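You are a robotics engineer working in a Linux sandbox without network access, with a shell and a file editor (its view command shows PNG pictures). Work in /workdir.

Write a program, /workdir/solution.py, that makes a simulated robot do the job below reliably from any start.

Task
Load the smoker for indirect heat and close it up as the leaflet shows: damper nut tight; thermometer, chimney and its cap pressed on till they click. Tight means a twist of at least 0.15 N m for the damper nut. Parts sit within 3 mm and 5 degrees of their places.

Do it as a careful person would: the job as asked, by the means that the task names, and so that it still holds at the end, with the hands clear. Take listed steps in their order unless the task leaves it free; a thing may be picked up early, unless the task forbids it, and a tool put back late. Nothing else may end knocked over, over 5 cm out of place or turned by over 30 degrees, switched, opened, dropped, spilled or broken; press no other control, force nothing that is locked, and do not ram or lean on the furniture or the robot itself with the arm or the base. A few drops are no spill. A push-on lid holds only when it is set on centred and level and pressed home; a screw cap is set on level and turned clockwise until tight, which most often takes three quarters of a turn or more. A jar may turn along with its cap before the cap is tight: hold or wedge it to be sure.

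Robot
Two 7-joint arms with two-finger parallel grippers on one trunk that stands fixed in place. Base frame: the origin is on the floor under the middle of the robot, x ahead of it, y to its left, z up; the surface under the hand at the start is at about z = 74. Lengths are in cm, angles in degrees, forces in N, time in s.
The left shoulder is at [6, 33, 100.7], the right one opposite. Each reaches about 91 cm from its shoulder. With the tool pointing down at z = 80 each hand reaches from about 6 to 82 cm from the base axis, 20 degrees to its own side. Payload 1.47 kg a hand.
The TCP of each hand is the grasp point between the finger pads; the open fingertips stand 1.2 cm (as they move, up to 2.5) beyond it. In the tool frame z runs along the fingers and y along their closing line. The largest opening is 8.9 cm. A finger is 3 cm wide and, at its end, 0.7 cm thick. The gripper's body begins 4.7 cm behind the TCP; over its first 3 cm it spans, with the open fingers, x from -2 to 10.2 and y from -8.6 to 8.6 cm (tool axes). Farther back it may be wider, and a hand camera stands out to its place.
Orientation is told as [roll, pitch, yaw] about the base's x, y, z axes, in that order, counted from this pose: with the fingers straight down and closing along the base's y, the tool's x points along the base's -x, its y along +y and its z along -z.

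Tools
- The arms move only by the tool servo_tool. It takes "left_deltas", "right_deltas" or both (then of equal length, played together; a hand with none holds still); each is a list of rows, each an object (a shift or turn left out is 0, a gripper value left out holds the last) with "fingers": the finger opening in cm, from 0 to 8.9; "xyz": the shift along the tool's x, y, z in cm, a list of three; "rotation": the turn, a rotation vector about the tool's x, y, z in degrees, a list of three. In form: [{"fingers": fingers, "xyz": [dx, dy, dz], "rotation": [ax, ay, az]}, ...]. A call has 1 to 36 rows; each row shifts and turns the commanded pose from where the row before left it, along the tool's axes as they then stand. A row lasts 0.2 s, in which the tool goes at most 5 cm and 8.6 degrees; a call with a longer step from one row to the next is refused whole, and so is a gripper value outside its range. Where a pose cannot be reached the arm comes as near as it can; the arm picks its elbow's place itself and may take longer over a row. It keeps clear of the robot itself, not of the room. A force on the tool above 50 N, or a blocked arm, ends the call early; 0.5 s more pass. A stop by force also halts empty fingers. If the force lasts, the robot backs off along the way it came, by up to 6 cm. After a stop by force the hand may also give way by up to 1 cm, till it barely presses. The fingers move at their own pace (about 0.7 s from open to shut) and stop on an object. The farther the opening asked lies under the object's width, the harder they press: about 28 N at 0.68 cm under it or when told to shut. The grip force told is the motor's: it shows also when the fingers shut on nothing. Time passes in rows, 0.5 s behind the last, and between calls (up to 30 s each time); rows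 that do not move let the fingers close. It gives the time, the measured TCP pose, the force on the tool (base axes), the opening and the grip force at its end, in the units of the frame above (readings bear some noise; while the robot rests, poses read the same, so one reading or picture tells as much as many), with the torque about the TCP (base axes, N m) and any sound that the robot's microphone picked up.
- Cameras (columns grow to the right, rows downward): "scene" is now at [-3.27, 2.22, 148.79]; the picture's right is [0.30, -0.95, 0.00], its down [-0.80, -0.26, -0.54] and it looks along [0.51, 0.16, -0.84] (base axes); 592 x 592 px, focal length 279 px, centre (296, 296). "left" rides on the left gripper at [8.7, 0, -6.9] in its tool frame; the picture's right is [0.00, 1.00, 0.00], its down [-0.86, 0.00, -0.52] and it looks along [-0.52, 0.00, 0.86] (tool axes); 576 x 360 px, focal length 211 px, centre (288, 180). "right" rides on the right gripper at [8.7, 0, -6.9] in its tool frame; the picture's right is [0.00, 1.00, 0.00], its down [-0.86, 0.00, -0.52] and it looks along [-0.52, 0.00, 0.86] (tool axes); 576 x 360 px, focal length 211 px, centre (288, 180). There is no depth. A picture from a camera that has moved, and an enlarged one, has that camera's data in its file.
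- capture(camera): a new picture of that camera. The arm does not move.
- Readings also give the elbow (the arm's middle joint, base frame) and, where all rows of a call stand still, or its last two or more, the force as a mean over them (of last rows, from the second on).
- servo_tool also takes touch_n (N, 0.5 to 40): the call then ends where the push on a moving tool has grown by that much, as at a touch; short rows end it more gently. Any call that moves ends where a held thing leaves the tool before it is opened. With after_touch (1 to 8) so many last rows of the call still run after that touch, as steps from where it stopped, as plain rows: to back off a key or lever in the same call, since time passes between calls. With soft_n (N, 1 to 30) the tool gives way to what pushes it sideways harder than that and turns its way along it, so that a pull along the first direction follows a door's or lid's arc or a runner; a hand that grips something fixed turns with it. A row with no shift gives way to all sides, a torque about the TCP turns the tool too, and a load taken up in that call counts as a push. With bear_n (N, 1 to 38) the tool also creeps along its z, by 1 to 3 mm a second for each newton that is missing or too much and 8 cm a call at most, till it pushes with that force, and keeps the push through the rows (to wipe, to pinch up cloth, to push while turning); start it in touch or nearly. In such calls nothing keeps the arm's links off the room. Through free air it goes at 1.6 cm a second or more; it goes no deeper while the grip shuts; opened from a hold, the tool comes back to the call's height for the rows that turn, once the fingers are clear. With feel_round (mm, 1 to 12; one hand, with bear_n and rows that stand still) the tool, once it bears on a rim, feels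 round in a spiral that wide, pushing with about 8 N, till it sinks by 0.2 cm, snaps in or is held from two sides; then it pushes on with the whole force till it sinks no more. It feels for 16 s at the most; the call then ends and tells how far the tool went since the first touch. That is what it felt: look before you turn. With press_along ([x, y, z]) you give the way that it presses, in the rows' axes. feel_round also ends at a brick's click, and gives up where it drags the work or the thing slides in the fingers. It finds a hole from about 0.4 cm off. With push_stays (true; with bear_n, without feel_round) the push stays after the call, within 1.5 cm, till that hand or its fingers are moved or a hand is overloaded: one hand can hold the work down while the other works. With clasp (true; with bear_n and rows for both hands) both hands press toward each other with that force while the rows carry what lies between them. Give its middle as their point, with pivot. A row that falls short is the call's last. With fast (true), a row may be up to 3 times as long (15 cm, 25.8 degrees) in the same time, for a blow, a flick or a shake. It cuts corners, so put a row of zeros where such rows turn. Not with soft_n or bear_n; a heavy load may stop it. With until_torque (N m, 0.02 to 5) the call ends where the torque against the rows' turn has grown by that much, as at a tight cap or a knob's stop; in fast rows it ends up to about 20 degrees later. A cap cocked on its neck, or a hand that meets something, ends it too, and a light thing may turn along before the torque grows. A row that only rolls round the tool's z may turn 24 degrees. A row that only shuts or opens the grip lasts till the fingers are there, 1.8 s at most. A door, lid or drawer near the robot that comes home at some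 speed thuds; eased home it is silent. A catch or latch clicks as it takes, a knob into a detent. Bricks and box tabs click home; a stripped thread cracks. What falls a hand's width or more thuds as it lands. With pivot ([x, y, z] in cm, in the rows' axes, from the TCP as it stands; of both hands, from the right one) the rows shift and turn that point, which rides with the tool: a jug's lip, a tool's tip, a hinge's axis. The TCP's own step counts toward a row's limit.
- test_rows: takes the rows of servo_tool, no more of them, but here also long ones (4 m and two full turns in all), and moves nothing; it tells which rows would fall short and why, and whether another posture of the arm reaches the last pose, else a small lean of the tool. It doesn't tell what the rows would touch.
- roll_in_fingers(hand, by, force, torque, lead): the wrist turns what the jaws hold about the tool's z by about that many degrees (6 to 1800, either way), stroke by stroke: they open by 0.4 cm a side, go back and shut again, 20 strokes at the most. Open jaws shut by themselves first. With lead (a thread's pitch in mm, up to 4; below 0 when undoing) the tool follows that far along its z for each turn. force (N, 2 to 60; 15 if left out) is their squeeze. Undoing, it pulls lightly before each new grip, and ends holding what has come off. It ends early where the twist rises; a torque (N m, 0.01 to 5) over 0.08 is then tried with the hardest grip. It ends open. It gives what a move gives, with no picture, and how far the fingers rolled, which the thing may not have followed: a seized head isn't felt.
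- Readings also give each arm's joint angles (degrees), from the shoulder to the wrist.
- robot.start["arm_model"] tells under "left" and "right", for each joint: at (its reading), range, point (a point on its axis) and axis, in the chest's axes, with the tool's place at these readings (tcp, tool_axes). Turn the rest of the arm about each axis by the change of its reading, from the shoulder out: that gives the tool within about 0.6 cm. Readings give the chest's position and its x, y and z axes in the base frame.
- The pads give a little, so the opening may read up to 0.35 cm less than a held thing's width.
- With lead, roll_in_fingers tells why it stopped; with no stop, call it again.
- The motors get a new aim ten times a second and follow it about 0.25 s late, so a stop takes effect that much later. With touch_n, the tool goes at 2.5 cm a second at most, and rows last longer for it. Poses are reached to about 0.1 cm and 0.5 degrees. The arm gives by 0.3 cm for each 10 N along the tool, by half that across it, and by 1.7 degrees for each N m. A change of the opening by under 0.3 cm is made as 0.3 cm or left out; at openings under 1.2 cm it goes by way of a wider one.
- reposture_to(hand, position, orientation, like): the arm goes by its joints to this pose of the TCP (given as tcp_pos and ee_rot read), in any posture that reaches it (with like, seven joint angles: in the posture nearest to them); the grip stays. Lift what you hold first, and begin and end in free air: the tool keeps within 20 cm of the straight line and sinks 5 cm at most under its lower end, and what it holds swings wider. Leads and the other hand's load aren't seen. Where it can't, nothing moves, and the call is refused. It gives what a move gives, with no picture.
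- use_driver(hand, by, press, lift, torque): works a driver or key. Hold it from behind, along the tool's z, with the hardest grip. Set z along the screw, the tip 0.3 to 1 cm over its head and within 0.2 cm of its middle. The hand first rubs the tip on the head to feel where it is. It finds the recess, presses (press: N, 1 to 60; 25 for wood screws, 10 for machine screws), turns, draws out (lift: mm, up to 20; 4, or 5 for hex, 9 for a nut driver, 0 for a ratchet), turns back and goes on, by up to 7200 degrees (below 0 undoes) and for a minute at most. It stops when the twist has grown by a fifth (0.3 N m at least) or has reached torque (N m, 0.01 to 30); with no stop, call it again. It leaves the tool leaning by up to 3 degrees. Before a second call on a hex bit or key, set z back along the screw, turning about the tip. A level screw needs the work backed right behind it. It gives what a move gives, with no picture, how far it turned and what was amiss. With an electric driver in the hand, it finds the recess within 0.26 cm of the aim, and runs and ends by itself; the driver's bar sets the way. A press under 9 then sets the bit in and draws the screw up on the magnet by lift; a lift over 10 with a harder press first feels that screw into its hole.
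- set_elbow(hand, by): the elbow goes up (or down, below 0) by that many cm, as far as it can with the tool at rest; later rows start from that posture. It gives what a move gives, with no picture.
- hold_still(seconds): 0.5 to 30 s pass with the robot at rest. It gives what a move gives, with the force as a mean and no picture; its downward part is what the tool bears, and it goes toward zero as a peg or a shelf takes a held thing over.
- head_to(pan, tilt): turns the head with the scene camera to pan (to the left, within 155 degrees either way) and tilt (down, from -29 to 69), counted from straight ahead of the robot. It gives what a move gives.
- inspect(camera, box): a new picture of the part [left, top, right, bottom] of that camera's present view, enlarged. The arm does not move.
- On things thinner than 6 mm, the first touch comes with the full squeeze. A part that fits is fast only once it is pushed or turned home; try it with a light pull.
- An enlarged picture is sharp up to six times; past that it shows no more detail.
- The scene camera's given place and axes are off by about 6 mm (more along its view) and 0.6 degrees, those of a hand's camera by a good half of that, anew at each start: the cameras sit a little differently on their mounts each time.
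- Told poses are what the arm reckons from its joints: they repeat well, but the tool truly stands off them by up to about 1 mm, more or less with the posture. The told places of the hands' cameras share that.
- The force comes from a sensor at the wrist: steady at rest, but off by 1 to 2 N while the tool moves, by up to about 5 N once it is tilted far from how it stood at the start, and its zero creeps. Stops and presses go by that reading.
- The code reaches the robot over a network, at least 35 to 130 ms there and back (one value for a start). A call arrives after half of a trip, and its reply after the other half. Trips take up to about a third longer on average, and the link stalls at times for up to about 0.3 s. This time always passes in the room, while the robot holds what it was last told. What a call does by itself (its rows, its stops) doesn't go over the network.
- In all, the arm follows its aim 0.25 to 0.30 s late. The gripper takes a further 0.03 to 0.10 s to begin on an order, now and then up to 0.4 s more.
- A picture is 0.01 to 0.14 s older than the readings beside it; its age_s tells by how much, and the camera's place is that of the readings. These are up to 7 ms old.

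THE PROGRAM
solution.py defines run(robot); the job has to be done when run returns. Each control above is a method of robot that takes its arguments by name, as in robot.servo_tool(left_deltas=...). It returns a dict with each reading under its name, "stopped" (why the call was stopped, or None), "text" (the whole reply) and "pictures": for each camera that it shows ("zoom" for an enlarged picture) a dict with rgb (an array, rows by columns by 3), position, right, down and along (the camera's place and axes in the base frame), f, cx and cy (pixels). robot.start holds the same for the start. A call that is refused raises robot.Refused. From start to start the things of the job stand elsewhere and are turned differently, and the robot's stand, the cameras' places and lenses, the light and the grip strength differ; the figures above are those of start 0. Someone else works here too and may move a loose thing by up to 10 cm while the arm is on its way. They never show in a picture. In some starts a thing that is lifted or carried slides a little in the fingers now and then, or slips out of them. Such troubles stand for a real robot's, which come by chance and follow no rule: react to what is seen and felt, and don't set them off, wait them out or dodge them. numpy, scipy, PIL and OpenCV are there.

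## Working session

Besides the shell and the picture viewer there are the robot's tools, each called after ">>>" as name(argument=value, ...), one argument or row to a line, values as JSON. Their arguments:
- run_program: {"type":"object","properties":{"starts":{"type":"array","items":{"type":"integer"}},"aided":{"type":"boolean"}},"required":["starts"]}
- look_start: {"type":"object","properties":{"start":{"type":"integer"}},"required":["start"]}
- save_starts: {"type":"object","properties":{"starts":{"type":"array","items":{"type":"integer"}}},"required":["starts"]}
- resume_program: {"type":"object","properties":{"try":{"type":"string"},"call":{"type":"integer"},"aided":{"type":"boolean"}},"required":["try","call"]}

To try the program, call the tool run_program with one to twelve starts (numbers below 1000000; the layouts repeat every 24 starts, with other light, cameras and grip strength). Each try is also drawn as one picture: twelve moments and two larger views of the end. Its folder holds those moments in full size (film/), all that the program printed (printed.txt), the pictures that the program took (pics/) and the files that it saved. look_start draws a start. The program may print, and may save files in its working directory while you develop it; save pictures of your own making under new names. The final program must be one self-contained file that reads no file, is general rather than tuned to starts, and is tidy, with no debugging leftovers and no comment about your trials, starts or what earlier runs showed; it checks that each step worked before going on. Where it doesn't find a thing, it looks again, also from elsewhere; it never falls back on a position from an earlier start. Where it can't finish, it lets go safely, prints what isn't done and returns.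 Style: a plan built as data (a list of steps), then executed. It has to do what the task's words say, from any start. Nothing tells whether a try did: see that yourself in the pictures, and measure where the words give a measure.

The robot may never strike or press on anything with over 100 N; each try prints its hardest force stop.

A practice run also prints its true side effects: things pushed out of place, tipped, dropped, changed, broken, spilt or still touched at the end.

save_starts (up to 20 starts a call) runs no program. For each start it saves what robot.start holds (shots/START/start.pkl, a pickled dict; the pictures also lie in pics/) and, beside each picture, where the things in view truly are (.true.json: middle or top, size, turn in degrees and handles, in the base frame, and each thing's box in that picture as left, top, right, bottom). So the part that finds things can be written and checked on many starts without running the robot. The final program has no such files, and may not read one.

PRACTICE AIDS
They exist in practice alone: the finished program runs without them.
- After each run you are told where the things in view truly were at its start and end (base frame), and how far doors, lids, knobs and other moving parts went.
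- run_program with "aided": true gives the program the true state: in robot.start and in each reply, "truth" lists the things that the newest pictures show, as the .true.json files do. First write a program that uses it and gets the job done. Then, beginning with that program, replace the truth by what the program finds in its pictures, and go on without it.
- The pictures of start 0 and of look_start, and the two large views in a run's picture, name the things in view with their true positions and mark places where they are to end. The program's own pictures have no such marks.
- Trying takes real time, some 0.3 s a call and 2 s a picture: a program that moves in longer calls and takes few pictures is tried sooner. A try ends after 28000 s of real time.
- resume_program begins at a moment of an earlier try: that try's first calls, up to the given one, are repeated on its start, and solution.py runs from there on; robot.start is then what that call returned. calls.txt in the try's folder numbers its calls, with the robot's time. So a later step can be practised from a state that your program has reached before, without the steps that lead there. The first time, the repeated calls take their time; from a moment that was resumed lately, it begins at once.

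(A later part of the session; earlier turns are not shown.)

```bash
cd /workdir; cat src/00_head* src/40_arm* src/60_scene*
```

```text
"""Load the smoker for indirect heat and close it up as its leaflet shows.

The hand cameras survey the bench, and models of the parts are fitted to the edges in their
pictures. PLAN, at the end of this file, lists the steps. Each step looks at its part again, picks
a grip that suits both ends of the way, sets the part in under force control and checks the result.
Lengths are in cm, angles in degrees and forces in N; a pose is a 4 x 4 matrix.
"""
from collections import Counter
from contextlib import contextmanager, suppress
from dataclasses import dataclass
from functools import cached_property, lru_cache
from itertools import cycle, product
from typing import NamedTuple

import cv2
import numpy as np
from scipy.linalg import block_diag
from scipy.ndimage import gaussian_filter1d, maximum_filter1d
from scipy.spatial import ConvexHull
from scipy.spatial.transform import Rotation

TABLE = 74.0
HANDS = {"left": 1, "right": -1}
BOTH = (1, -1)


class Setback(Exception):
    """An attempt went wrong in a way that a fresh look and another attempt may mend."""
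# --------------------------------------------------------------------------------------------- arm

class Lost(Setback):
    """The part has left the fingers."""


def pace(start, poses, step, angle):
    """Poses along straight lines through the given ones, at most a step and an angle apart."""
    paced = []
    for a, b in zip([start, *poses], poses):
        distance, turned = gap(a, b)
        count = max(int(np.ceil(max(distance / step, turned / angle) - 1e-6)), 1)
        paced += [between(a, b, (k + 1) / count) for k in range(count)]
    return paced


def rows_through(start, poses):
    motions = [motion_of(inverse(a) @ b) for a, b in zip([start, *poses], poses)]
    return [{"xyz": motion[:3].tolist(), "rotation": motion[3:].tolist()} for motion in motions]


AT_EASE = [10, -50, -30, 127, -23, 97, -95]


class Arm:
    """One arm with its gripper and camera. Both arms share the latest readings."""

    def __init__(self, robot, name, readings):
        self.robot, self.name, self.side, self.readings = robot, name, HANDS[name], readings
        self.shoulder = np.add(readings["chest position"], (6, 33 * self.side, 0))
        self.camera = Camera(readings["pictures"][name]["position"] - (self.pose @ CAMERA_MOUNT)[:3, 3])
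        self.load = None              # the thing in the fingers
        self.load_pose = None         # its pose in the tool frame
        self.clicked = False          # whether a click has been heard since it took its last load

    def read(self, what):
        return self.readings[f"{self.name}_{what}"]

    @property
    def pose(self):
        pose = frame(*self.read("tcp_pos"))
        pose[:3, :3] = Rotation.from_euler("xyz", self.read("ee_rot"), degrees=True).as_matrix()
        return pose @ DOWN

    @property
    def opening(self):
        return max(self.read("grip_width"), 0.0)

    @property
    def load_points(self):
        return apply(self.load_pose, self.load.kind.shape.surface) if self.load else None

    def take(self, part, pose):
        """Notes that the fingers hold a part at a pose in the tool frame."""
        self.load, self.load_pose = part, pose
        part.pose, part.base, part.views = self.pose @ pose, None, ()

    def release(self):
        self.load.trace, self.load = None, None

    def call(self, control, **arguments):
        reply = getattr(self.robot, control)(**arguments)
        self.readings.update(reply)
        self.clicked |= any(sound in str(reply.get("heard")) for sound in ("snap", "click"))
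        if self.load:
            self.load.pose = self.pose @ self.load_pose
        return reply

    def servo(self, rows, **options):
        """Plays the rows. Returns the reply of the call that was stopped, or else of the last."""
        for first in range(0, len(rows), 36):
            reply = self.call("servo_tool", **{f"{self.name}_deltas": rows[first:first + 36]}, **options)
            if reply["stopped"]:
                break
        if self.load and not self.grips():
            raise Lost(f"the {self.load.kind.name} left the fingers")
        return reply

    def grips(self):
        return self.opening > 0.12 and self.read("gripper_force") > 1

    def move(self, *poses, step=3.5, opening=None):
        """Moves through free air. Fingers that are to open do so at the end, and those that are to close do so first."""
        rows = rows_through(self.pose, pace(self.pose, poses, step, 8.2)) + [{}]
        if opening is not None and abs(opening - self.opening) > 0.15:
            fingers = [{"fingers": float(opening)}, {}, {}]
            rows = fingers + rows if opening < self.opening else rows[:-1] + fingers
        reply = self.servo(rows)
        distance, angle = gap(self.pose, poses[-1])
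        if reply["stopped"] or distance > 1 or angle > 4:
            raise Setback(f"the {self.name} arm did not get there: {reply['stopped'] or 'it fell short'}")

    def align(self, pose, within=0.07):
        """Moves a short way, as exactly as the arm can."""
        for _ in range(3):
            distance, angle = gap(self.pose, pose)
            if angle > 0.6:
                self.move(pose, step=1.5)
            elif distance > within:
                self.move(frame(*(pose - self.pose)[:3, 3]) @ self.pose, step=1.5)

    def feel_to(self, pose, force, step=0.4):
        """Moves toward a pose till something resists. Returns how far it then still is from it."""
        self.servo(rows_through(self.pose, pace(self.pose, [pose], step, 2)), touch_n=force)
        return length(pose[:3, 3] - self.pose[:3, 3])

    def bear_down(self, force, rows=(), seconds=1.0, **options):
        """Presses straight down, through the rows and for some seconds more."""
        self.servo([*rows, *[{}] * round(seconds / 0.2)], bear_n=force, press_along=(-self.pose[2, :3]).tolist(), **options)

    def rub_to(self, pose, force):
        """Bears down with a force and slides, at the height it is at, to a pose that lies close by."""
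        self.bear_down(force, seconds=0.6)
        for _ in range(2):
            level = raised(pose, self.pose[2, 3] - pose[2, 3])
            if gap(self.pose, level)[0] > 0.1 or gap(self.pose, level)[1] > 1.5:
                self.bear_down(force, rows=rows_through(self.pose, pace(self.pose, [level], 0.1, 1.5)), seconds=0.2)

    def rise(self, by):
        """Goes straight up from a press, after which the arm's aim still lies deeper than the tool."""
        height = self.pose[2, 3] + by
        for _ in range(4):
            if self.pose[2, 3] < height - 0.4:
                self.servo(rows_through(self.pose, pace(self.pose, [raised(self.pose, by)], 0.7, 8)) + [{}])

    def set_fingers(self, opening):
        self.servo([{"fingers": float(np.clip(opening, 0, 8.9))}, {}])

    def unwind(self):
        """Brings the elbow back up where a long reach has left the arm in an awkward posture."""
        if self.read("elbow")[2] < 118 or np.abs(self.read("joint angles")[:3]).max() > 100:
            self.call("reposture_to", hand=self.name, position=self.read("tcp_pos"), orientation=self.read("ee_rot"), like=AT_EASE)

    def can_follow(self, poses):
        kept = [poses[i] for i in np.unique(np.linspace(len(poses) - 1, 0, 34).round().astype(int))]
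        reply = self.robot.test_rows(**{f"{self.name}_deltas": rows_through(self.pose, kept)})
        return f"{self.name} hand would fall short" not in reply

    def look(self, points=None):
        """A view from the hand, enlarged to the points if there are any."""
        box = np.array([0, 0, 576, 360])
        if points is not None:
            local = apply(inverse(self.pose @ CAMERA_MOUNT @ twist(self.camera.offset)), points)
            lens = self.robot.start["pictures"][self.name]
            pixels = np.clip(lens["f"] * local[:, :2] / np.maximum(local[:, 2:], 1) + box[2:] / 2, 0, box[2:])
            size = box[2:] * np.clip(((np.ptp(pixels, axis=0) + 16) / box[2:]).max(), 0.2, 1)
            corner = np.clip((pixels.min(0) + pixels.max(0) - size) / 2, 0, box[2:] - size)
            box = np.r_[corner, corner + size].round().astype(int)
        if box[2] - box[0] > 520:
            picture = self.robot.capture(camera=self.name)["pictures"][self.name]
        else:
            picture = self.robot.inspect(camera=self.name, box=box.tolist())["pictures"]["zoom"]
        return View(picture, self.camera, self.opening)

    def look_at(self, thing):
        shape = thing.kind.shape
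        return self.look(apply(thing.pose, shape.middle + 1.4 * (shape.hull - shape.middle)))

    def effort(self, poses):
        """What it takes the arm to go to each of the poses; infinity for those near its limits."""
        strain, turns = self.strain(poses), self.heading(poses)[0] - self.heading(self.pose)[0]
        ways = length(poses[:, :3, 3] - self.pose[:3, 3])
        return np.where(strain < 0.9, strain + ways / 60 + np.abs(turns) / 200, np.inf)

    def heading(self, poses):
        """The tool's yaw, counted within the range that the last joint can turn through."""
        out = poses[..., :3, 3] - 24.7 * poses[..., :3, 2] - self.shoulder
        azimuth = np.degrees(np.arctan2(out[..., 1], out[..., 0]))
        turned = self.side * (yaw_of(poses @ DOWN) - azimuth) % 360
        return azimuth + self.side * turned, turned

    def forearm(self, poses):
        """Where the wrist joint lies from the shoulder, and by what angle the forearm dips toward it."""
        along = poses[..., :3, 2]
        back = self.shoulder - (poses[..., :3, 3] - 24.7 * along)
        out = 7.6 * unit(back - np.sum(back * along, axis=-1, keepdims=True) * along) - back
        reach = length(out)
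        spread = np.arccos(np.clip((35.1 ** 2 + reach ** 2 - 29.8 ** 2) / (70.2 * reach), -1, 1))
        return out, np.degrees(spread - np.arcsin(out[..., 2] / reach)) + 12.7

    def links(self, poses):
        """Points in the middle of the wrist's motor and of the forearm, taken to hang low, as arrays of x, y and z."""
        out, dip = self.forearm(poses)
        back = unit(np.c_[-unit(out[:, :2]), np.tan(np.radians(np.clip(dip / 2, -80, 60)))])
        across = unit(np.cross(poses[:, :3, 2], back))
        return np.transpose(self.shoulder + out + [-5 * across, 5 * across, 0 * back, 7 * back, 14 * back, 21 * back])

    def strain(self, poses):
        """How hard the poses are for the arm: nothing when they are easy, 1 at the limit of what is safe."""
        along, (out, dip) = poses[..., :3, 2], self.forearm(poses)
        reach = length(out)
        bend = np.degrees(np.arctan2(-along[..., 2], np.sum(along[..., :2] * unit(out[..., :2]), axis=-1))) - dip
        return np.max([np.zeros_like(reach), (reach - 56) / 7, (22 - reach) / 8, (15 - bend) / 40,
                       (np.abs(self.heading(poses)[1] - 176) - 125) / 42], axis=0)
# ------------------------------------------------------------------------------------------- scene

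SEEN = 0.3                        # the least support of a thing that is where it is taken to be
SURE = 0.5                        # the support that leaves no doubt about its pose
CLEARLY = 0.2                     # the gain in support from which a thing counts as having moved
SEARCH_ORDER = [[FIREBOX, LID], [BASKET, PAN, GRATE, BOARD, MEAT, STICK], [BAFFLE],
                [BRIQUETTE, CUP, DAMPER, NUT, THERMOMETER, PIPE, CAP]]
FLOORS = {BOARD: 0.8, FIREBOX: 2.9, PAN: 0.15, GRATE: 0.47, LID: 6.2}
PARKED = {name: frame(26, 52 * side, 110, 100 * side) @ DOWN for name, side in HANDS.items()}


class Scene:
    """What stands on the bench, and the arms that move about over it and look at it."""

    def __init__(self, robot, kinds):
        readings = dict(robot.start)
        self.arms = [Arm(robot, name, readings) for name in HANDS]
        self.bench = Thing(BENCH, frame(), found=False)
        self.inventory = [self.bench] + [Thing(kind, frame(), found=False) for kind in kinds]
        self.asides = cycle((0, 4, -4, 2, -2))

    @property
    def things(self):
        return [thing for thing in self.inventory if all(link.found for link in thing.stack)]

    @property
    def standing(self):
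        return [thing for thing in self.things if all(thing is not arm.load for arm in self.arms)]

    def besides(self, thing):
        return [other for other in self.things if other is not thing]

    def relief(self, without=None):
        return Relief([thing for thing in self.standing if thing is not without])

    def relocate(self, thing, pose):
        """Moves a thing in the model, and with it all that rests on it."""
        for other in self.inventory:
            if other.base is thing:
                self.relocate(other, pose @ inverse(thing.pose) @ other.pose)
        thing.pose = pose

    # Getting about.

    def go(self, arm, pose, opening=None, then=()):
        """Takes an arm to a pose, round and over everything known, once the other arm is out of the way."""
        if pose is not PARKED[arm.name]:
            self.make_way(arm)
        poses = route(arm, self.relief(), arm.pose, pose, min(arm.opening, 9 if opening is None else opening), arm.load_points)
        if poses is None or not arm.can_follow([*poses, *then]):
            raise Setback(f"there is no way for the {arm.name} arm")
        arm.move(*poses, opening=opening)

    def make_way(self, arm):
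        for other in self.arms:
            if other is not arm:
                self.park(other)

    def parked(self, arm):
        return gap(arm.pose, PARKED[arm.name])[0] < 3

    def park(self, arm):
        if not self.parked(arm):
            self.go(arm, PARKED[arm.name])
            arm.unwind()

    def hover_over(self, arm, pose, height, opening=None):
        """The highest pose, up to a height over the given one, that suits the arm and is clear of the shelf."""
        poses = np.array([raised(pose, h) for h in [*np.arange(height, HEAD_ROOM, -0.5), HEAD_ROOM]])
        fine = (arm.strain(poses) < 1.05) & (shelf_room(self.bench, poses, hand_points(opening or arm.opening)) > 1.6)
        return poses[np.argmax(fine) if fine.any() else -1]

    # Looking.

    def survey(self):
        """Looks down on the whole bench, each time from other spots, and finds whatever is not known yet."""
        views, aside = [], next(self.asides)
        for arm, spots in zip(self.arms, ((22, 50), (-28, -2))):
            views += self.overhead(arm, [(41 + aside, y + aside, 95 * arm.side) for y in spots])
        if not self.bench.found:
            for arm in self.arms:
                arm.camera.learn_from_fingers([view for view in views if view.camera is arm.camera])
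            self.bench.pose, self.bench.found = find_bench(views), True
        x, y = self.bench.pose[:2, 3]
        for arm, spots in zip(self.arms[::-1], ((-14, -38), (36, 10))):
            views += self.overhead(arm, [(x + 13 - aside, y + spot + aside, 180) for spot in spots])
        fit([self.bench], views)
        self.take_stock(views, (x - 36, y - 60), (x + 34, y + 60))
        fit([thing for thing in self.standing if thing.kind in (FIREBOX, LID, BASKET, PAN, STICK) and not thing.base],
            views, self.things, calibrate=True)
        for thing in self.standing[1:]:
            if not thing.base and thing.views:
                fit([thing], thing.views, self.things, reach=0.3)

    def overhead(self, arm, spots):
        views = []
        for x, y, heading in spots:
            pose = looking_at(np.array([x, y, TABLE]), 39, heading, 90)
            if self.bench.found:
                self.go(arm, pose, 8.9)
            else:
                arm.move(*sweep_poses(arm, arm.pose, pose), opening=8.9)
            views += [arm.look(), arm.look(block(-18, 18, -18, 18, 0, 0) + (x, y, TABLE))]
        return views

    def look_round(self, point, radius, count):
        """Views of what lies within a radius of a point, from as many different sides as asked."""
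        relief, views = self.relief(), []
        poses = np.array([looking_at(point, max(22, 1.8 * radius) + farther, heading, elevation)
                          for farther, heading, elevation in product((0, 8, 18), range(0, 360, 20), (90, 75, 60, 48, 35))])
        eyes, targets = (poses @ CAMERA_MOUNT)[:, :3, 3], point + block(-1.5, 1.5, -1.5, 1.5, 0.5, 0.5)
        screens = [thing for thing in self.standing if length(thing.middle - point) > 2]
        costs = np.array([4 * hidden_by(screens, targets, eye).mean() for eye in eyes])
        room = shelf_room(self.bench, poses, hand_points(8.9))
        costs += length(eyes - point) / 20 + (tilt_of(poses @ DOWN) / 60) ** 2 + np.interp(room, (1.4, 3), (2, 0))
        costs += angle_between(eyes - point, np.array([0, 0, 1])) > 50
        costs[(relief.hand_lift(poses, 8.9, 2) > -2) | (room < 1.4)] = np.inf
        for _ in range(count + 3):
            totals = np.array([np.where(relief.arm_lift(arm, poses) > 0, np.inf, costs + arm.effort(poses)) for arm in self.arms])
            which, index = np.unravel_index(totals.argmin(), totals.shape)
            if len(views) == count or not np.isfinite(totals.min()):
                break
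            costs += 3 * np.clip(1 - angle_between(eyes - point, eyes[index] - point) / 40, 0, 1)
            with suppress(Setback):
                self.go(self.arms[which], poses[index], 8.9)
                views.append(self.arms[which].look(point + radius * np.vstack([np.eye(3), -np.eye(3)])))
        if not views:
            raise Setback("there is nowhere to look from")
        return views

    def shows(self, views, thing):
        """Whether the views take in enough of a thing's place to tell if it is there."""
        spans = [span.sum() for _, _, span in visible_edges(thing, views, self.things).values()]
        return max(spans, default=0) > 2.5 * thing.kind.shape.radius

    def refit(self, thing, views, spread=ON_TABLE, reach=0.7, gain=0.0):
        """Improves a thing's pose by new views. Tells whether they show it within about reach of where it was.

        Its earlier views go on counting unless the new ones clearly show it elsewhere.
        It stays as it is unless its support grows by the gain.
        """
        others, trial = self.besides(thing), Thing(thing.kind, thing.pose)
        before = support_of(trial, visible_edges(trial, views, others))
        fit([trial], views, others, spread, reach)
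        thing.support = trial.support
        if trial.support < SEEN:
            return False
        if thing.views and (trial.support < before + CLEARLY or length(trial.middle - thing.middle) < 0.3):
            views, trial.pose = best_views([*thing.views, *views], thing.middle, 6), thing.pose
            fit([trial], views, others, spread, 0.3)
        thing.views = views
        if not gain or thing.support > before + gain:
            self.relocate(thing, trial.pose)
        return True

    def take_stock(self, views, low, high, floors=()):
        """Forgets loose things that the views no longer show, and searches them for the missing ones."""
        for thing in self.standing[1:]:
            near = best_views(views, thing.middle, 4)
            if not thing.base and sum(self.shows([view], thing) for view in near) >= 2:
                thing.found = self.refit(thing, near)
        for kinds, least in product(SEARCH_ORDER, (0.55, 0.43, 0.33)):
            missing = [thing for thing in self.inventory if not thing.found and thing.kind in kinds]
            if missing:
                boards = [(t, TABLE + FLOORS[BOARD]) for t in self.things if t.kind is BOARD and BRIQUETTE in kinds]
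                for find in search([thing.kind for thing in missing], views, self.things, low, high,
                                   [(self.bench, TABLE), *boards, *floors], least):
                    thing = next(thing for thing in missing if thing.kind is find.kind and not thing.found)
                    self.relocate(thing, find.pose)
                    thing.found, thing.support, thing.views = True, find.support, best_views(views, find.middle, 5)

    def floors_near(self, point, within):
        """The level surfaces near a point, as (the thing each belongs to, height)."""
        return [(thing, thing.pose[2, 3] + FLOORS[thing.kind]) for thing in self.standing
                if thing.kind in FLOORS and length((thing.middle - point)[:2]) < thing.kind.shape.radius + within]

    def examine(self, thing):
        """Finds out from close by, and from several sides, just how a thing lies."""
        small, middle = thing.kind.small, thing.middle
        views = self.look_round(middle, thing.kind.shape.radius + 3 * small, 2 + small)
        if small:
            heights = [TABLE] + [height for _, height in self.floors_near(middle, 2)]
            pose_freely(thing, views, self.besides(thing), heights)
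            thing.views = views
        else:
            self.refit(thing, views)
        if thing.support < (SEEN if thing.base else SURE):
            self.look_for(thing.stack[0])
            if thing not in self.things or length(thing.middle - middle) > 1:
                raise Setback(f"the {thing.kind.name} is not where it was")

    def look_for(self, thing):
        """Searches round the place of a thing that is no longer there. Returns the views."""
        near, radius = thing.middle, 13 + thing.kind.shape.radius
        thing.found, thing.base = False, None
        floors = [floor for floor in self.floors_near(near, 12) if floor[0].kind is not BOARD]
        views = self.look_round(np.array([*near[:2], TABLE + 3]), radius, 3)
        self.take_stock(views, near[:2] - radius - 8, near[:2] + radius + 8, floors)
        return views

    def find(self, candidates):
        """Those of the things whose place is known, after surveying the bench afresh if there are none."""
        self.survey_until(lambda: set(candidates) & set(self.things))
        found = [thing for thing in candidates if thing in self.things]
        if not found:
            raise Setback(f"the {candidates[0].kind.name} is nowhere to be seen")
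        return found

    def survey_until(self, content):
        for _ in range(2):
            if not content():
                self.survey()
```

```bash
cd /workdir; cat src/20_models* src/50_planning*
```

```text
# ------------------------------------------------------------------------------------------ models

DOWN = np.diag([-1.0, 1, -1, 1])     # the tool with its fingers down, closing along y


class Hold(NamedTuple):
    """A family of grips on a part: the pads close on one of the points, along its y unless spun."""
    points: tuple                 # best first
    width: float
    squeeze: float                # the opening asked lies this far under the width
    depths: tuple                 # how far the fingertips pass the point, best first
    pitches: tuple = (0,)         # turns of the tool about the closing line
    rolls: tuple = (0,)           # turns of the tool about its x
    spins: tuple = (0,)           # turns of the grip about the part's z
    slant: float = 0.0            # how the faces that are gripped lean about the tool's x
    sides: tuple = (0,)           # how far beside the middle of the pads the point lies
    squares: bool = True          # whether the pads undo a roll by turning the part to face them
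    price: float = 0.0            # how much worse it is than the part's best hold


@dataclass(eq=False)
class Kind:
    name: str
    shape: Shape
    tone: tuple = (0, 0, 0)       # log brightness, log red/green and log blue/green against the bench
    fold: int = 1                 # how often it looks the same in one turn about z; 0 if it is round
    flips: tuple = (np.eye(4),)   # other turns that leave it the same
    rests: tuple = (np.eye(4),)   # how it may lie on a level surface, upright first
    mistakes: tuple = (np.eye(4),)    # poses that a first search may take for its own
    details: Shape = None         # the features that tell those apart
    hollow: Shape = None          # what stands in the gripper's way, where that is less than the shape
    holds: tuple = ()
    may_drop: float = 0.0         # how far over its place it may be let go if the fingers find no room
    may_tip: float = 0.0          # and by what angle off level

    @cached_property
    def symmetries(self):
        turns = self.fold or 24
        return np.array([flip @ frame(yaw=360 * k / turns) for flip in self.flips for k in range(turns)])

    @property
    def small(self):
        return self.shape.radius < 4


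def lying(shape, tilt):
    """The pose of a shape that is tilted and rests on z = 0, with its middle over the origin."""
    pose = turn(y=tilt) @ frame(*-shape.middle)
    return raised(pose, -apply(pose, shape.corners)[:, 2].min())


def upside_down(height, about="y"):
    return frame(z=height) @ turn(**{about: 180})


def vent_holes(x, z):
    return [circle(0.52, z, x + dx, dy, 16) for dx, dy in ((1.6, 0), (-1.6, 0), (0, 1.6), (0, -1.6))]


def firebox_shape():
    lip = walls([(13.5 + out, 9 + out, z)
                 for out, z in ((0.55, 11.3), (0.55, 12.28), (0.35, 12.28), (0.13, 11.75), (0.13, 11.3))])
    body = walls([(13.5 - t, 9 - t, z) for t in (0, 0.3) for z in (2.6, 11.47)])
    rails = [block(-11, 11, 8.1 * s, 8.7 * s, 9.4, 9.77) for s in BOTH]
    guide = (0.2, 2.9), (0.62, 2.9), (0.62, 9.3), (0.42, 9.3), (0.2, 8.6)
    guides = [np.array([[x * t, y * s, z] for y in (7.4, 8.7) for x, z in guide]) for s in BOTH for t in BOTH]
    floor, ring = block(-13.2, 13.2, -8.7, 8.7, 2.6, 2.9), cylinder(2.4, 6, 6.6, 16.33)
    return Shape(lip + body + rails + guides + [floor, ring], [circle(2.1, 6.6, 16.33)], spacing=0.4)


def lid_shape():
    body = np.vstack([oblong(13.5, 9, 0), oblong(13.5, 9, 1.2), oblong(12.37, 7.85, 6.17)])
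    stud, socket = cylinder(0.25, 6.17, 8.3, -7.5, 0, 16), cylinder(0.86, 6.17, 8.17, 6.6, -4.2)
    collar, handle = cylinder(1.55, 6.17, 7.55, 8.8, 4), block(-0.87, 0.87, -4.92, 4.92, 8.8, 10.3)
    marks = vent_holes(-7.5, 6.17) + [circle(0.25, 8.17, 6.6, -4.2, 12), circle(1.3, 7.55, 8.8, 4)]
    return Shape([body, stud, socket, collar, handle], marks)


def basket_shape():
    rim = walls([(5.4 - t, 7.75 - t, z) for t in (0, 0.3) for z in (0, 2.12)])
    dividers = [block(-5.1, 5.1, y - 0.12, y + 0.12, 0, 1.5) for y in (2.48, -2.48)]
    floor, tab = block(-5.3, 5.3, -7.6, 7.6, 0, 0.4), block(-0.12, 0.12, -1.6, 1.6, 1, 5.92)
    return Shape(rim + dividers + [block(-0.12, 0.12, -7.45, 7.45, 0, 1.5), floor, tab])


def grate_shape():
    bars = [rod((1.42 * k, -8.3, 0.29), (1.42 * k, 8.3, 0.29), 0.12) for k in range(-9, 10)]
    sides = [rod((-13, 8.36 * s, 0.28), (13, 8.36 * s, 0.28), 0.16) for s in BOTH]
    posts = [rod((0, 3.03 * s, 0.3), (0, 3.03 * s, 3), 0.2) for s in BOTH]
    return Shape(bars + sides + posts + [rod((0, -2.4, 3.52), (0, 2.4, 3.52), 0.2)], spacing=0.8)


def cap_shape():
    hat = np.vstack([cylinder(2.4, 1.95, 2.76), circle(0.48, 3.6)])
    return Shape([cylinder(1.55, 0, 0.96), cylinder(1.96, 0.96, 1.17), cylinder(1.24, 1.17, 1.95), hat])


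def steps(first, last, step):
    return tuple(sorted(np.arange(first, last + step / 2, step), key=abs))


PIPE_LENGTH = 5.3
SHAPES = {
    "board": Shape([block(-12.2, 12.2, -2.75, 2.75, 0, 0.8), cylinder(0.9, 0.8, 3, 3),
                    *(cylinder(0.24, 0.8, 1.8, x, sides=12) for x in (-2.9, -9.25))]),
    "briquette": Shape([lump(2.12, 2.12, 1.4, 0.69, 0.47)]),
    "meat": Shape([lump(2.85, 6, 2, 0.58, 0.63)]),
    "baffle": Shape([block(-0.14, 0.14, -8, 8, 0, 6.34), block(-1.3, 1.3, -5, 5, 0, 0.3)]),
    "pan": Shape([np.vstack([oblong(5.36, 7.68, 4.17, 1.25), oblong(4.87, 7.25, 0, 1)])]),
    "grate": grate_shape(),
    "cup": Shape([cylinder(1.96, 0, 4.5), cylinder(2.35, 2.24, 2.66)], [circle(1.8, 4.5)]),
    "damper": Shape([cylinder(2.64, 0, 0.8, sides=12)], vent_holes(0, 0.8) + [circle(0.37, 0.8, sides=12)]),
    "nut": Shape([cylinder(0.75, 0, 0.55), cylinder(1.3, 0.55, 1.6)], [circle(0.3, 1.6, sides=12)]),
    "thermometer": Shape([cylinder(0.22, 0, 2.05, sides=12), cylinder(1.95, 2.05, 2.9), cylinder(2.15, 2.9, 3.1)],
                         [circle(1.89, 3.1)]),
    "pipe": Shape([cylinder(1.95, 0, PIPE_LENGTH)], [circle(1.65, 0), circle(1.65, PIPE_LENGTH)]),
    "cap": cap_shape(),
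}
HALF_TURN = (frame(), frame(yaw=180))
LEANS, ANY_PITCH, ANY_SIDE = steps(-30, 30, 10), steps(-165, 180, 15), (0, 0.9, -0.9)

# The bench, with its origin in the middle of its top: the shelf and leaflet over it, and what stands round it.
OVERHANG = [block(21.9, 32.8, -22.4, 22.4, 15.5, 16.9),
            np.vstack([block(22.7, 32.8, -21, 21, 17, 17), block(32, 32.8, -21, 21, 47, 47)])]
BENCH_EDGES = walls([(32.8 + t, 49 + t, 0) for t in (-0.3, 0.6)])
SURROUNDINGS = Kind("surroundings", Shape([
    block(32.8, 60, -120, 120, 0, 90), block(-18, 12, 55.5, 80, 0, 6.5), block(13, 33, 66, 120, 0, 32),
    block(-33, 13, 77, 120, 0, 16), block(10, 24, -120, -55, 0, 20)], spacing=50))
PILLARS = Kind("pillars of the arms", Shape([cylinder(8, 0, 110, 6, 33 * s, 12) for s in BOTH], spacing=50))

BENCH = Kind("bench", Shape([block(-32.8, 32.8, -49, 49, -3, 0), *OVERHANG], spacing=1.0))
BOARD = Kind("fittings board", SHAPES["board"], (0, 0.25, -0.3), mistakes=HALF_TURN,
             details=Shape([cylinder(0.9, 0.8, 3, 3)]))
FIREBOX = Kind("firebox", firebox_shape(), (-1.2, 0, 0.05), mistakes=HALF_TURN,
               details=Shape([cylinder(2.4, 6, 6.6, 16.33)], [circle(2.1, 6.6, 16.33)]))
BASKET = Kind("charcoal basket", basket_shape(), (0.2, 0, 0.06), fold=2,
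              holds=[Hold(((0, 0, 5),), 0.27, 1, (1.5, 1, 0.6), LEANS, spins=(90,))])
BRIQUETTE = Kind("briquette", SHAPES["briquette"], (-1.0, 0, 0.06), fold=4, flips=(frame(), upside_down(2.8)),
                 may_drop=3.4, may_tip=14,
                 holds=[Hold(((0, 0, 1.4),), 4.28, 0.55, (0.9, 0.8, 0.5), LEANS, rolls, squares=False, price=price)
                        for rolls, price in (((0,), 0), (steps(-24, 24, 6), 4))])
STICK = Kind("hickory stick", Shape([block(-1.18, 1.18, -4.48, 4.48, 0, 2.36)]), (-0.05, 0.21, -0.29), fold=2, may_drop=1.6,
             flips=[frame(z=1.18) @ turn(y=90 * k) @ frame(z=-1.18) for k in range(4)],
             holds=[Hold(tuple((0, y, 1.2) for y in (0, 1.8, -1.8, 3.6, -3.6)), 2.4, 1, (0.7, 0.1, -0.5), LEANS,
                         steps(-40, 40, 10), (90,))])
PAN = Kind("drip pan", SHAPES["pan"], (0.4, 0, 0.08), fold=2,
           hollow=Shape(walls([(5.3 - t, 7.65 - t, z) for t in (0, 0.2) for z in (0, 4.2)])),
           holds=[Hold(((5.22 * s, 0, 3.2),), 0.27, 1, (1.3, 0.8, 0.4), LEANS, spins=(90,), slant=-5 * s) for s in BOTH])
BAFFLE = Kind("heat baffle", SHAPES["baffle"], (-0.1, 0, 0.04), fold=2,
              holds=[Hold(tuple((0, y, 5.4) for y in steps(-4, 4, 2)), 0.27, 1, (1.5, 1, 0.5), LEANS, steps(-12, 12, 6), (90,))])
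GRATE = Kind("cooking grate", SHAPES["grate"], (-0.1, 0, 0.02), fold=2,
             mistakes=[frame(1.42 * k) for k in range(-2, 3)], details=Shape(SHAPES["grate"].solids[-3:]),
             holds=[Hold(((0, 0, 3.57),), 0.5, 1, (1.4, 1), LEANS, spins=(90,))])
MEAT = Kind("brisket", SHAPES["meat"], (-0.63, 0.55, -0.03), fold=2, may_drop=0.3,
            holds=[Hold(tuple((0, y, 2) for y in steps(-1, 1, 1)), 5.72, 0.3, (1.4, 1, 0.6), LEANS, steps(-18, 18, 6), (90,),
                        squares=False)])
LID = Kind("lid", lid_shape(), (-0.75, 0.62, 0.03), mistakes=HALF_TURN,
           holds=[Hold(((0, 0, 9.6),), 1.8, 2, (1.5, 1), LEANS, spins=(90, 270))])
CUP = Kind("grease cup", SHAPES["cup"], (-0.6, 0, 0.03), fold=0, may_drop=1.7,
           holds=[Hold(((0, 0, 3.9),), 3.92, 0.55, (1, 0.7, 0.4, 0), steps(-172.5, 180, 7.5), sides=ANY_SIDE)])
DAMPER = Kind("vent damper", SHAPES["damper"], (-0.2, 0, 0.04), fold=4,
              holds=[Hold(((0, 0, 0.4),), 5.1, 0.6, (0.25, 0.05, -0.15), steps(-40, 40, 10), spins=(15, 45, 75), sides=ANY_SIDE)])
NUT = Kind("damper nut", SHAPES["nut"], (-0.45, 0.2, -0.75), fold=0, rests=(frame(), lying(SHAPES["nut"], 50)),
           holds=[Hold(((0, 0, 1.1),), 2.58, 0.6, (0.65, 0.3, 0), ANY_PITCH, sides=ANY_SIDE)])
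THERMOMETER = Kind("thermometer", SHAPES["thermometer"], (0.15, 0, 0.03), fold=0,
                   rests=(frame(), lying(SHAPES["thermometer"], 49)),
                   holds=[Hold(((0, 0, 2.7),), 4.3, 1, (0.9, 0.6, 0.3), ANY_PITCH)])
PIPE = Kind("chimney pipe", SHAPES["pipe"], (-0.25, 0, 0.05), fold=0, flips=(frame(), upside_down(PIPE_LENGTH)),
            rests=(frame(), lying(SHAPES["pipe"], 90)),
            holds=[Hold(((0, 0, 3.6), (0, 0, 2.7)), 3.9, 1, (1.2, 0.7, 0.35), steps(-172.5, 180, 7.5)),
                   Hold(((0, 0, PIPE_LENGTH / 2),), PIPE_LENGTH, 1, (0.8, 0.2, -0.6), slant=90)])
CAP = Kind("chimney cap", SHAPES["cap"], (-0.86, 0, 0.03), fold=0, rests=(frame(), lying(SHAPES["cap"], 66)),
           holds=[Hold(((0, 0, 2.35),), 4.75, 1, (1, 0.7, 0.4), ANY_PITCH)])


@dataclass(eq=False)
class Thing:
    kind: Kind
    pose: np.ndarray
    support: float = 0.0          # how well its edges showed when it was last fitted
    base: "Thing" = None          # what it has been put in or on
    found: bool = True
    views: tuple = ()             # the best views of it since it last moved
    trace: tuple = None           # its edges as the camera of the hand that holds it has seen them

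    @property
    def middle(self):
        return apply(self.pose, self.kind.shape.middle)

    @property
    def stack(self):
        """What it rests on, from the bottom up, and itself."""
        return [*(self.base.stack if self.base else []), self]


def nearest_turn(kind, pose, like):
    """Of the poses in which a part looks the same as in the given one, the nearest to another."""
    if kind.fold:
        turns = pose @ kind.symmetries
    else:
        turns = np.array([pose @ flip @ frame(yaw=yaw_of(inverse(pose @ flip) @ like)) for flip in kind.flips])
    return turns[np.argmax(np.einsum("nij,ij->n", turns[:, :3, :3], like[:3, :3]))]


# The gripper, in the tool frame.

def fingertip(opening):
    """How far the fingertips stand beyond the TCP."""
    return np.sqrt(5.5 ** 2 - (opening / 2 - 0.86) ** 2) - 2.96


def finger_solids(opening):
    tip, half = fingertip(opening), opening / 2
    swing = np.arcsin((half - 0.9) / 5.5) + np.radians(23)
    knuckle = np.array([3.5 + 5.1 * np.sin(swing), -9.1 + 5.1 * np.cos(swing)])
    disc = circle(0.62, 0, sides=8)[:, :2]
    pad = [(half + y, tip - z) for y, z in ((0, 0), (0.7, 0), (1.4, 1.2), (1.4, 3.9), (0, 4.3))]
    links = [*pad[3:], (half + 2.5, tip - 5), *(disc + (half + 2.6, tip - 6.1)), *(disc + knuckle), (3.5, -9.1)]
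    return [np.array([[x * width, y * side, z] for y, z in section for x in BOTH])
            for section, width in ((pad, 1.5), (links, 1.3)) for side in BOTH]


def finger_edges(opening):
    """Points on the outline of the fingers as the hand camera sees it, and the directions there."""
    tip, half = fingertip(opening), opening / 2
    lines = np.array([((-1, half, tip - 0.2), (1, half, tip - 0.2)), ((-1.37, half, tip - 0.4), (-1.37, half, tip - 3.6)),
                      ((1.36, half + 0.25, tip), (1.36, half + 0.5, tip)),
                      ((1.5, half + 0.78, tip - 0.3), (1.5, half + 0.78, tip - 1.1))])
    start, end = np.concatenate([lines, lines * (1, -1, 1)]).transpose(1, 0, 2)
    return np.linspace(start, end, 8).reshape(-1, 3), np.tile(unit(end - start), (8, 1))


@lru_cache
def finger_points(opening):
    """Points on the fingers, and coarser ones on the rest of the hand."""
    solids = finger_solids(opening)
    return (np.vstack([skin(solid, 0.3) for solid in solids[:2]]),
            np.vstack([skin(solid, 1.0) for solid in solids[2:]] + [HAND_POINTS]))


def hand_points(opening):
    """Coarse points all over the hand."""
    fingers, rest = finger_points(round(opening, 1))
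    return np.vstack([fingers[::8], rest])


PALM = np.vstack([block(-2.4, 2.4, -4.2, 4.2, -4.4, -4.4), block(-3.7, 3.7, -5.2, 5.2, -7, -7)])
HAND_SOLIDS = [PALM, block(-3.7, 3.7, -5.2, 5.2, -15.4, -7), block(-5.7, -3.3, -1.8, 1.8, -11.7, -8),
               np.vstack([block(7.4, 10.9, -1.5, 1.5, -9.8, -7.4), block(8.8, 9.9, -1.5, 1.5, -6.4, -6.4),
                          block(3, 3, -1.5, 1.5, -14, -9)]),
               cylinder(4.7, -30, -15.4, sides=16)]
HAND_POINTS = np.vstack([skin(solid, spacing) for solid, spacing in zip(HAND_SOLIDS, (1, 2, 1.2, 1, 3.5))])
CAMERA_MOUNT = np.array([[0, -0.8557, -0.5174, 8.67], [1, 0, 0, 0], [0, -0.5174, 0.8557, -6.9], [0, 0, 0, 1]])
# ---------------------------------------------------------------------------------------- planning

MAX_TILT = 70                     # of the tool near the bench
CRUISING = TABLE + 11.5           # over the top of every loose thing
HEAD_ROOM = 2.5                   # the hand comes straight down to a part, and leaves it, from at least this height


class Relief:
    """The height of the things that stand about (the bench is the first): coarsely, or finely close to a point."""

    def __init__(self, things, close_to=None):
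        middle, half, self.cell = ((55, 10), 90, 0.5) if close_to is None else (close_to[:2], 32, 0.1)
        self.bench, self.low = things[0], np.array(middle) - half
        self.heights = np.full((int(2 * half / self.cell),) * 2, TABLE, np.float32)
        self.widened = {}
        for thing in [*things[1:], Thing(SURROUNDINGS, self.bench.pose), Thing(PILLARS, frame())]:
            shape = thing.kind.hollow or thing.kind.shape
            for solid, planes in zip(shape.solids, shape.planes):
                self.add(apply(thing.pose, solid), planes @ inverse(thing.pose))

    def add(self, solid, planes):
        cells = (solid[:, :2] - self.low) / self.cell
        first = np.maximum(cells.min(0).round().astype(int), 0)
        last = np.minimum(cells.max(0).round().astype(int) + 1, len(self.heights))
        if np.all(last > first):
            inside = np.zeros(last - first, np.uint8)
            cv2.fillConvexPoly(inside, cv2.convexHull(((cells - first)[:, ::-1] * 16).round().astype(np.int32)), 1, shift=4)
            index = np.argwhere(inside) + first
            roof = planes[planes[:, 2] > 0.15]
            tops = (-((self.low + self.cell * index) @ roof[:, :2].T + roof[:, 3]) / roof[:, 2]).min(1)
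            self.heights[tuple(index.T)] = np.maximum(self.heights[tuple(index.T)], np.minimum(tops, solid[:, 2].max()))

    def depth(self, x, y, z, margin):
        """For each row of points, how far the deepest lies under the top of what stands within the margin of it."""
        size = 2 * round(margin / self.cell) + 1
        if size not in self.widened:
            self.widened[size] = cv2.dilate(self.heights, cv2.getStructuringElement(cv2.MORPH_ELLIPSE, (size, size)))
        i, j = (np.clip((c - np.float32(low)) / self.cell + 0.5, 0, len(self.heights) - 1).astype(np.int32)
                for c, low in zip((x, y), self.low))
        return (self.widened[size][i, j] - z).max(1)

    def lift(self, poses, points, margin):
        """How far each pose would have to rise for the points to clear everything, with a margin sideways."""
        return np.concatenate([[]] + [self.depth(*spread_out(poses[first:first + 200], points), margin)
                                      for first in range(0, len(poses), 200)])

    def arm_lift(self, arm, poses):
        x, y, z = arm.links(poses)
        return self.depth(x, y, np.where(x > 21, z, np.inf), 6) + 5

    def hand_lift(self, poses, opening, margin):
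        fingers, hand = finger_points(round(opening, 1))
        return np.maximum(self.lift(poses, fingers, margin) + 0.1, self.lift(poses, hand, margin + 0.4) + 0.5)


def shelf_room(bench, poses, points):
    """How far the points keep from the shelf and the leaflet at each of the poses."""
    x, y, z = spread_out(inverse(bench.pose) @ poses, points)
    return np.max([21.9 + 0.31 * np.maximum(z - 19, 0) - x, np.abs(y) - 22.4, 15.5 - z], axis=0).min(1)


def sweep_poses(arm, start, end):
    """Poses from start to end; the tool turns the way that the last joint allows."""
    yaws = [arm.heading(pose)[0] for pose in (start, end)]
    leans = [motion_of(pose @ DOWN @ frame(yaw=-yaw)) for pose, yaw in zip((start, end), yaws)]
    change = leans[1] - leans[0]
    count = int(max(length(change[:3]) / 2.5, np.hypot(length(change[3:]), yaws[1] - yaws[0]) / 7.5)) + 1
    return [twist(leans[0] + share * change) @ frame(yaw=yaws[0] + share * (yaws[1] - yaws[0])) @ DOWN
            for share in np.linspace(0, 1, count + 1)]


def route(arm, relief, start, end, opening, load=None):
    """Poses that lead from start to end over everything known; None if there are none.

    load holds the points of what the hand carries, in the tool frame. Where it can, a long way also clears
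    whatever may have been put in it unseen. Where the shelf is in the way the hand first draws back to a line,
    and the less room there is, the closer together the poses lie.
    """
    points = np.vstack([hand_points(opening), *([] if load is None else [load[::2]])])
    ends = np.array([start, end])
    allowed, room = max(1.15, *arm.strain(ends) + 0.05), shelf_room(relief.bench, ends, points).min() - 0.1
    cautions = [(2, CRUISING), (2, 0), (1, 0), (0.5, 0)][0 if length((end - start)[:2, 3]) > 6 else 1:]
    for (margin, floor), (line, aside) in product(cautions, [(99, 0), *product((14, 8, 4, 0, -6, -12), (0, 12, -12))]):
        backs = [min(relief.bench.pose[0, 3] + line - pose[0, 3], 0) for pose in (start, end)]
        if line < 99 and not any(backs):
            continue
        stops = [start, *(frame(back, aside * (back < 0)) @ pose for back, pose in zip(backs, (start, end))), end]
        poses = np.array([pose for a, b in zip(stops, stops[1:]) if max(gap(a, b)) > 1e-3
                          for pose in sweep_poses(arm, a, b)] or [end])
        high = poses.copy()
        high[:, 2, 3] += np.maximum(floor - spread_out(poses, points)[2].min(1), 0)
        spare = (arm.strain(high) < 1) & (shelf_room(relief.bench, high, points) > 3)
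        needed = poses[:, 2, 3] + np.maximum(relief.lift(poses, points, margin) + 0.75 * margin, relief.arm_lift(arm, poses))
        needed[[0, -1]] = np.maximum(needed[[0, -1]], poses[[0, -1], 2, 3])
        needed = np.maximum(maximum_filter1d(needed, 3), spare * high[:, 2, 3])
        poses[:, 2, 3] = np.maximum(poses[:, 2, 3], np.minimum(np.maximum.accumulate(needed),
                                                              np.maximum.accumulate(needed[::-1])[::-1]))
        least = 0.8 * margin if margin > 0.5 else min(0.4, room)
        if arm.strain(poses).max() < allowed and shelf_room(relief.bench, poses, points).min() > least:
            poses = pace(start, [*poses, end], 1.4 * margin, 4 * margin)
            if shelf_room(relief.bench, np.array(poses), points).min() > least:
                return poses
    return None


@lru_cache
def grips_of(hold):
    """The tool poses of a hold, in the part's frame, as it closes and as it carries; and their costs."""
    grips = []
    for (i, point), (j, depth), pitch, roll, spin, side in product(enumerate(hold.points), enumerate(hold.depths),
                                                                   hold.pitches, hold.rolls, hold.spins, hold.sides):
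        if side * pitch >= 0 and (pitch or not side):
            square = frame(*point, spin) @ DOWN @ turn(x=hold.slant) @ turn(y=pitch)
            inward = frame(side, 0, depth - fingertip(hold.width))
            closing = square @ turn(x=roll) @ inward
            cost = 0.2 * i + 0.4 * j ** 2 + min(abs(pitch), 60) / 40 + abs(roll) / (5 if hold.squares else 12) + abs(side)
            cost += hold.price
            grips.append((closing, square @ inward if hold.squares else closing, cost))
    return [np.array(column) for column in zip(*grips)]


class Transfer(NamedTuple):
    cost: float
    arm: Arm
    part: Thing
    origin: np.ndarray            # where it lies
    hold: Hold
    grip: np.ndarray              # the tool in the part's frame as it closes
    carry: np.ndarray             # and as it carries the part
    opening: float                # of the fingers on their way down to the part
    goal: np.ndarray              # the part's pose at the end, as the grip suits it
    drop: float


def release_opening(width):
    return max(width + 0.55, 1.4)


def ease(arms, relief, poses, opening):
    """For each arm, what the poses cost it; infinity where they are out of the question."""
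    above = raised(poses, HEAD_ROOM)
    strain = np.array([np.where(relief.arm_lift(arm, poses) > 0, 9, np.maximum(arm.strain(poses), arm.strain(above) - 0.1))
                       for arm in arms])
    room, fine = np.zeros(len(poses)), strain.min(0) < 1
    room[fine] = np.minimum(*(shelf_room(relief.bench, tried[fine], hand_points(opening)) for tried in (poses, above)))
    cost = np.interp(room, (0.6, 1.2, 3), (4.5, 2, 0)) + (tilt_of(poses @ DOWN) / 40) ** 2 + 2 * strain ** 2
    return np.where((strain < 1) & (room > 0.6), cost, np.inf)


class Site:
    """A part among the other things, as the gripper has to fit round it at a spot."""

    def __init__(self, arms, things, part, spot):
        self.arms, self.things, self.part, self.spot = arms, things, part, spot
        others = [thing for thing in things if thing is not part]
        self.coarse, self.fine = Relief(others), Relief(others, spot)

    @cached_property
    def with_part(self):
        return Relief(self.things, self.spot)

    def pick_costs(self, poses, width):
        """What it costs each arm to grip at the poses, and how wide to open for it."""
        costs, opening = np.full((len(self.arms), len(poses)), np.inf), np.zeros(len(poses))
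        left = np.flatnonzero(tilt_of(poses @ DOWN) <= MAX_TILT)
        eased = costs.copy()
        eased[:, left] = ease(self.arms, self.coarse, poses[left], min(width + 1.8, 8.8))
        left = np.flatnonzero(np.isfinite(eased.min(0)))
        left = left[self.fine.hand_lift(poses[left], width, 0.1) <= 0]
        for room, margin, price in ((0.9, 0.5, 0), (0.6, 0.3, 0.5), (1.3, 0.3, 0.7), (0.35, 0.1, 1.5), (0.9, 0.1, 1.5)):
            wide = min(max(width + 2 * room, 1.3), 8.8)
            clear = self.with_part.hand_lift(poses[left], wide, margin) <= 0
            costs[:, left[clear]], opening[left[clear]] = eased[:, left[clear]] + price, wide
            left = left[~clear]
        return costs, opening

    def place_costs(self, poses, width, max_tilt):
        """What it costs each arm to let go at the poses, and from how much higher it has to do that."""
        price, drop = np.full(len(poses), np.inf), np.zeros(len(poses))
        left = np.flatnonzero(tilt_of(poses @ DOWN) <= max_tilt)
        left = left[np.min([arm.strain(poses[left]) for arm in self.arms], axis=0) < 1.1]
        for margin, extra in ((0.1, 2), (0.3, 0.5), (0.5, 0)):
            lift = np.maximum(*(self.fine.hand_lift(poses[left], wide, margin) for wide in (width, release_opening(width))))
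            left, lift = left[lift <= self.part.kind.may_drop], np.maximum(lift[lift <= self.part.kind.may_drop], 0)
            better = extra + 2.5 * lift < price[left]
            price[left[better]], drop[left[better]] = (extra + 2.5 * lift)[better], lift[better]
        costs, left = np.tile(price, (len(self.arms), 1)), np.flatnonzero(np.isfinite(price))
        lifted = poses[left]
        lifted[:, 2, 3] += drop[left]
        costs[:, left] += ease(self.arms, self.coarse, lifted, release_opening(width))
        return costs, drop


def transfers(arms, part, goals, things, max_tilt):
    """The ways to take a part from where it lies to one of the goal poses, which lie at one spot."""
    here, there = Site(arms, things, part, part.middle), Site(arms, things, part, goals[0][:3, 3])
    found = []
    for hold in part.kind.holds:
        closing, carrying, costs = grips_of(hold)
        closing, carrying = (part.kind.symmetries[None] @ poses[:, None] for poses in (closing, carrying))
        pick, opening = here.pick_costs(part.pose @ closing.reshape(-1, 4, 4), hold.width)
        pick, opening = pick.reshape(len(arms), len(costs), -1), opening.reshape(len(costs), -1)
        useful = np.flatnonzero(np.isfinite(pick).any(axis=(0, 2)))
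        for goal in goals if len(useful) else ():
            place, drop = there.place_costs(goal @ carrying[useful].reshape(-1, 4, 4), hold.width, max_tilt)
            place, drop = place.reshape(len(arms), len(useful), -1), drop.reshape(len(useful), -1)
            place += abs(tilt_of(goal) - tilt_of(goals[0])) / 4
            for (a, arm), (u, g) in product(enumerate(arms), enumerate(useful)):
                if np.isfinite(pick[a, g].min() + place[a, u].min()):
                    turns = arm.heading(part.pose @ closing[g])[0][:, None] - arm.heading(goal @ carrying[g])[0]
                    pairs = pick[a, g, :, None] + place[a, u] + np.abs(turns) / 300
                    i, j = np.unravel_index(pairs.argmin(), pairs.shape)
                    found.append(Transfer(costs[g] + pairs[i, j], arm, part, part.pose, hold, closing[g, i], carrying[g, i],
                                          opening[g, i], goal @ carrying[g, j] @ inverse(carrying[g, i]), drop[u, j]))
    return found


def tipped(kind, goal):
    """A goal, and the poses in which the part may be let go over it when the fingers find no room."""
    pivot = frame(*kind.shape.middle)
    leans = [turn(**{axis: sign * kind.may_tip}) for axis, sign in product("xy", BOTH) if kind.may_tip]
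    return [goal] + [goal @ pivot @ lean @ inverse(pivot) for lean in leans]


def ease_of_picking(arms, part, things):
    """What the best grip on a part costs."""
    site, best = Site(arms, things, part, part.middle), np.inf
    for hold in part.kind.holds:
        poses = part.pose @ part.kind.symmetries[None] @ grips_of(hold)[0][:, None]
        best = min(best, site.pick_costs(poses.reshape(-1, 4, 4), hold.width)[0].min())
    return best


def looking_at(point, distance, heading, elevation):
    """The tool pose whose camera looks at a point, from a heading and down by an elevation."""
    tool = frame(yaw=heading) @ turn(y=elevation - 58.8) @ DOWN
    camera = tool @ CAMERA_MOUNT
    return frame(*(point - distance * camera[:3, 2] - camera[:3, 3])) @ tool
```

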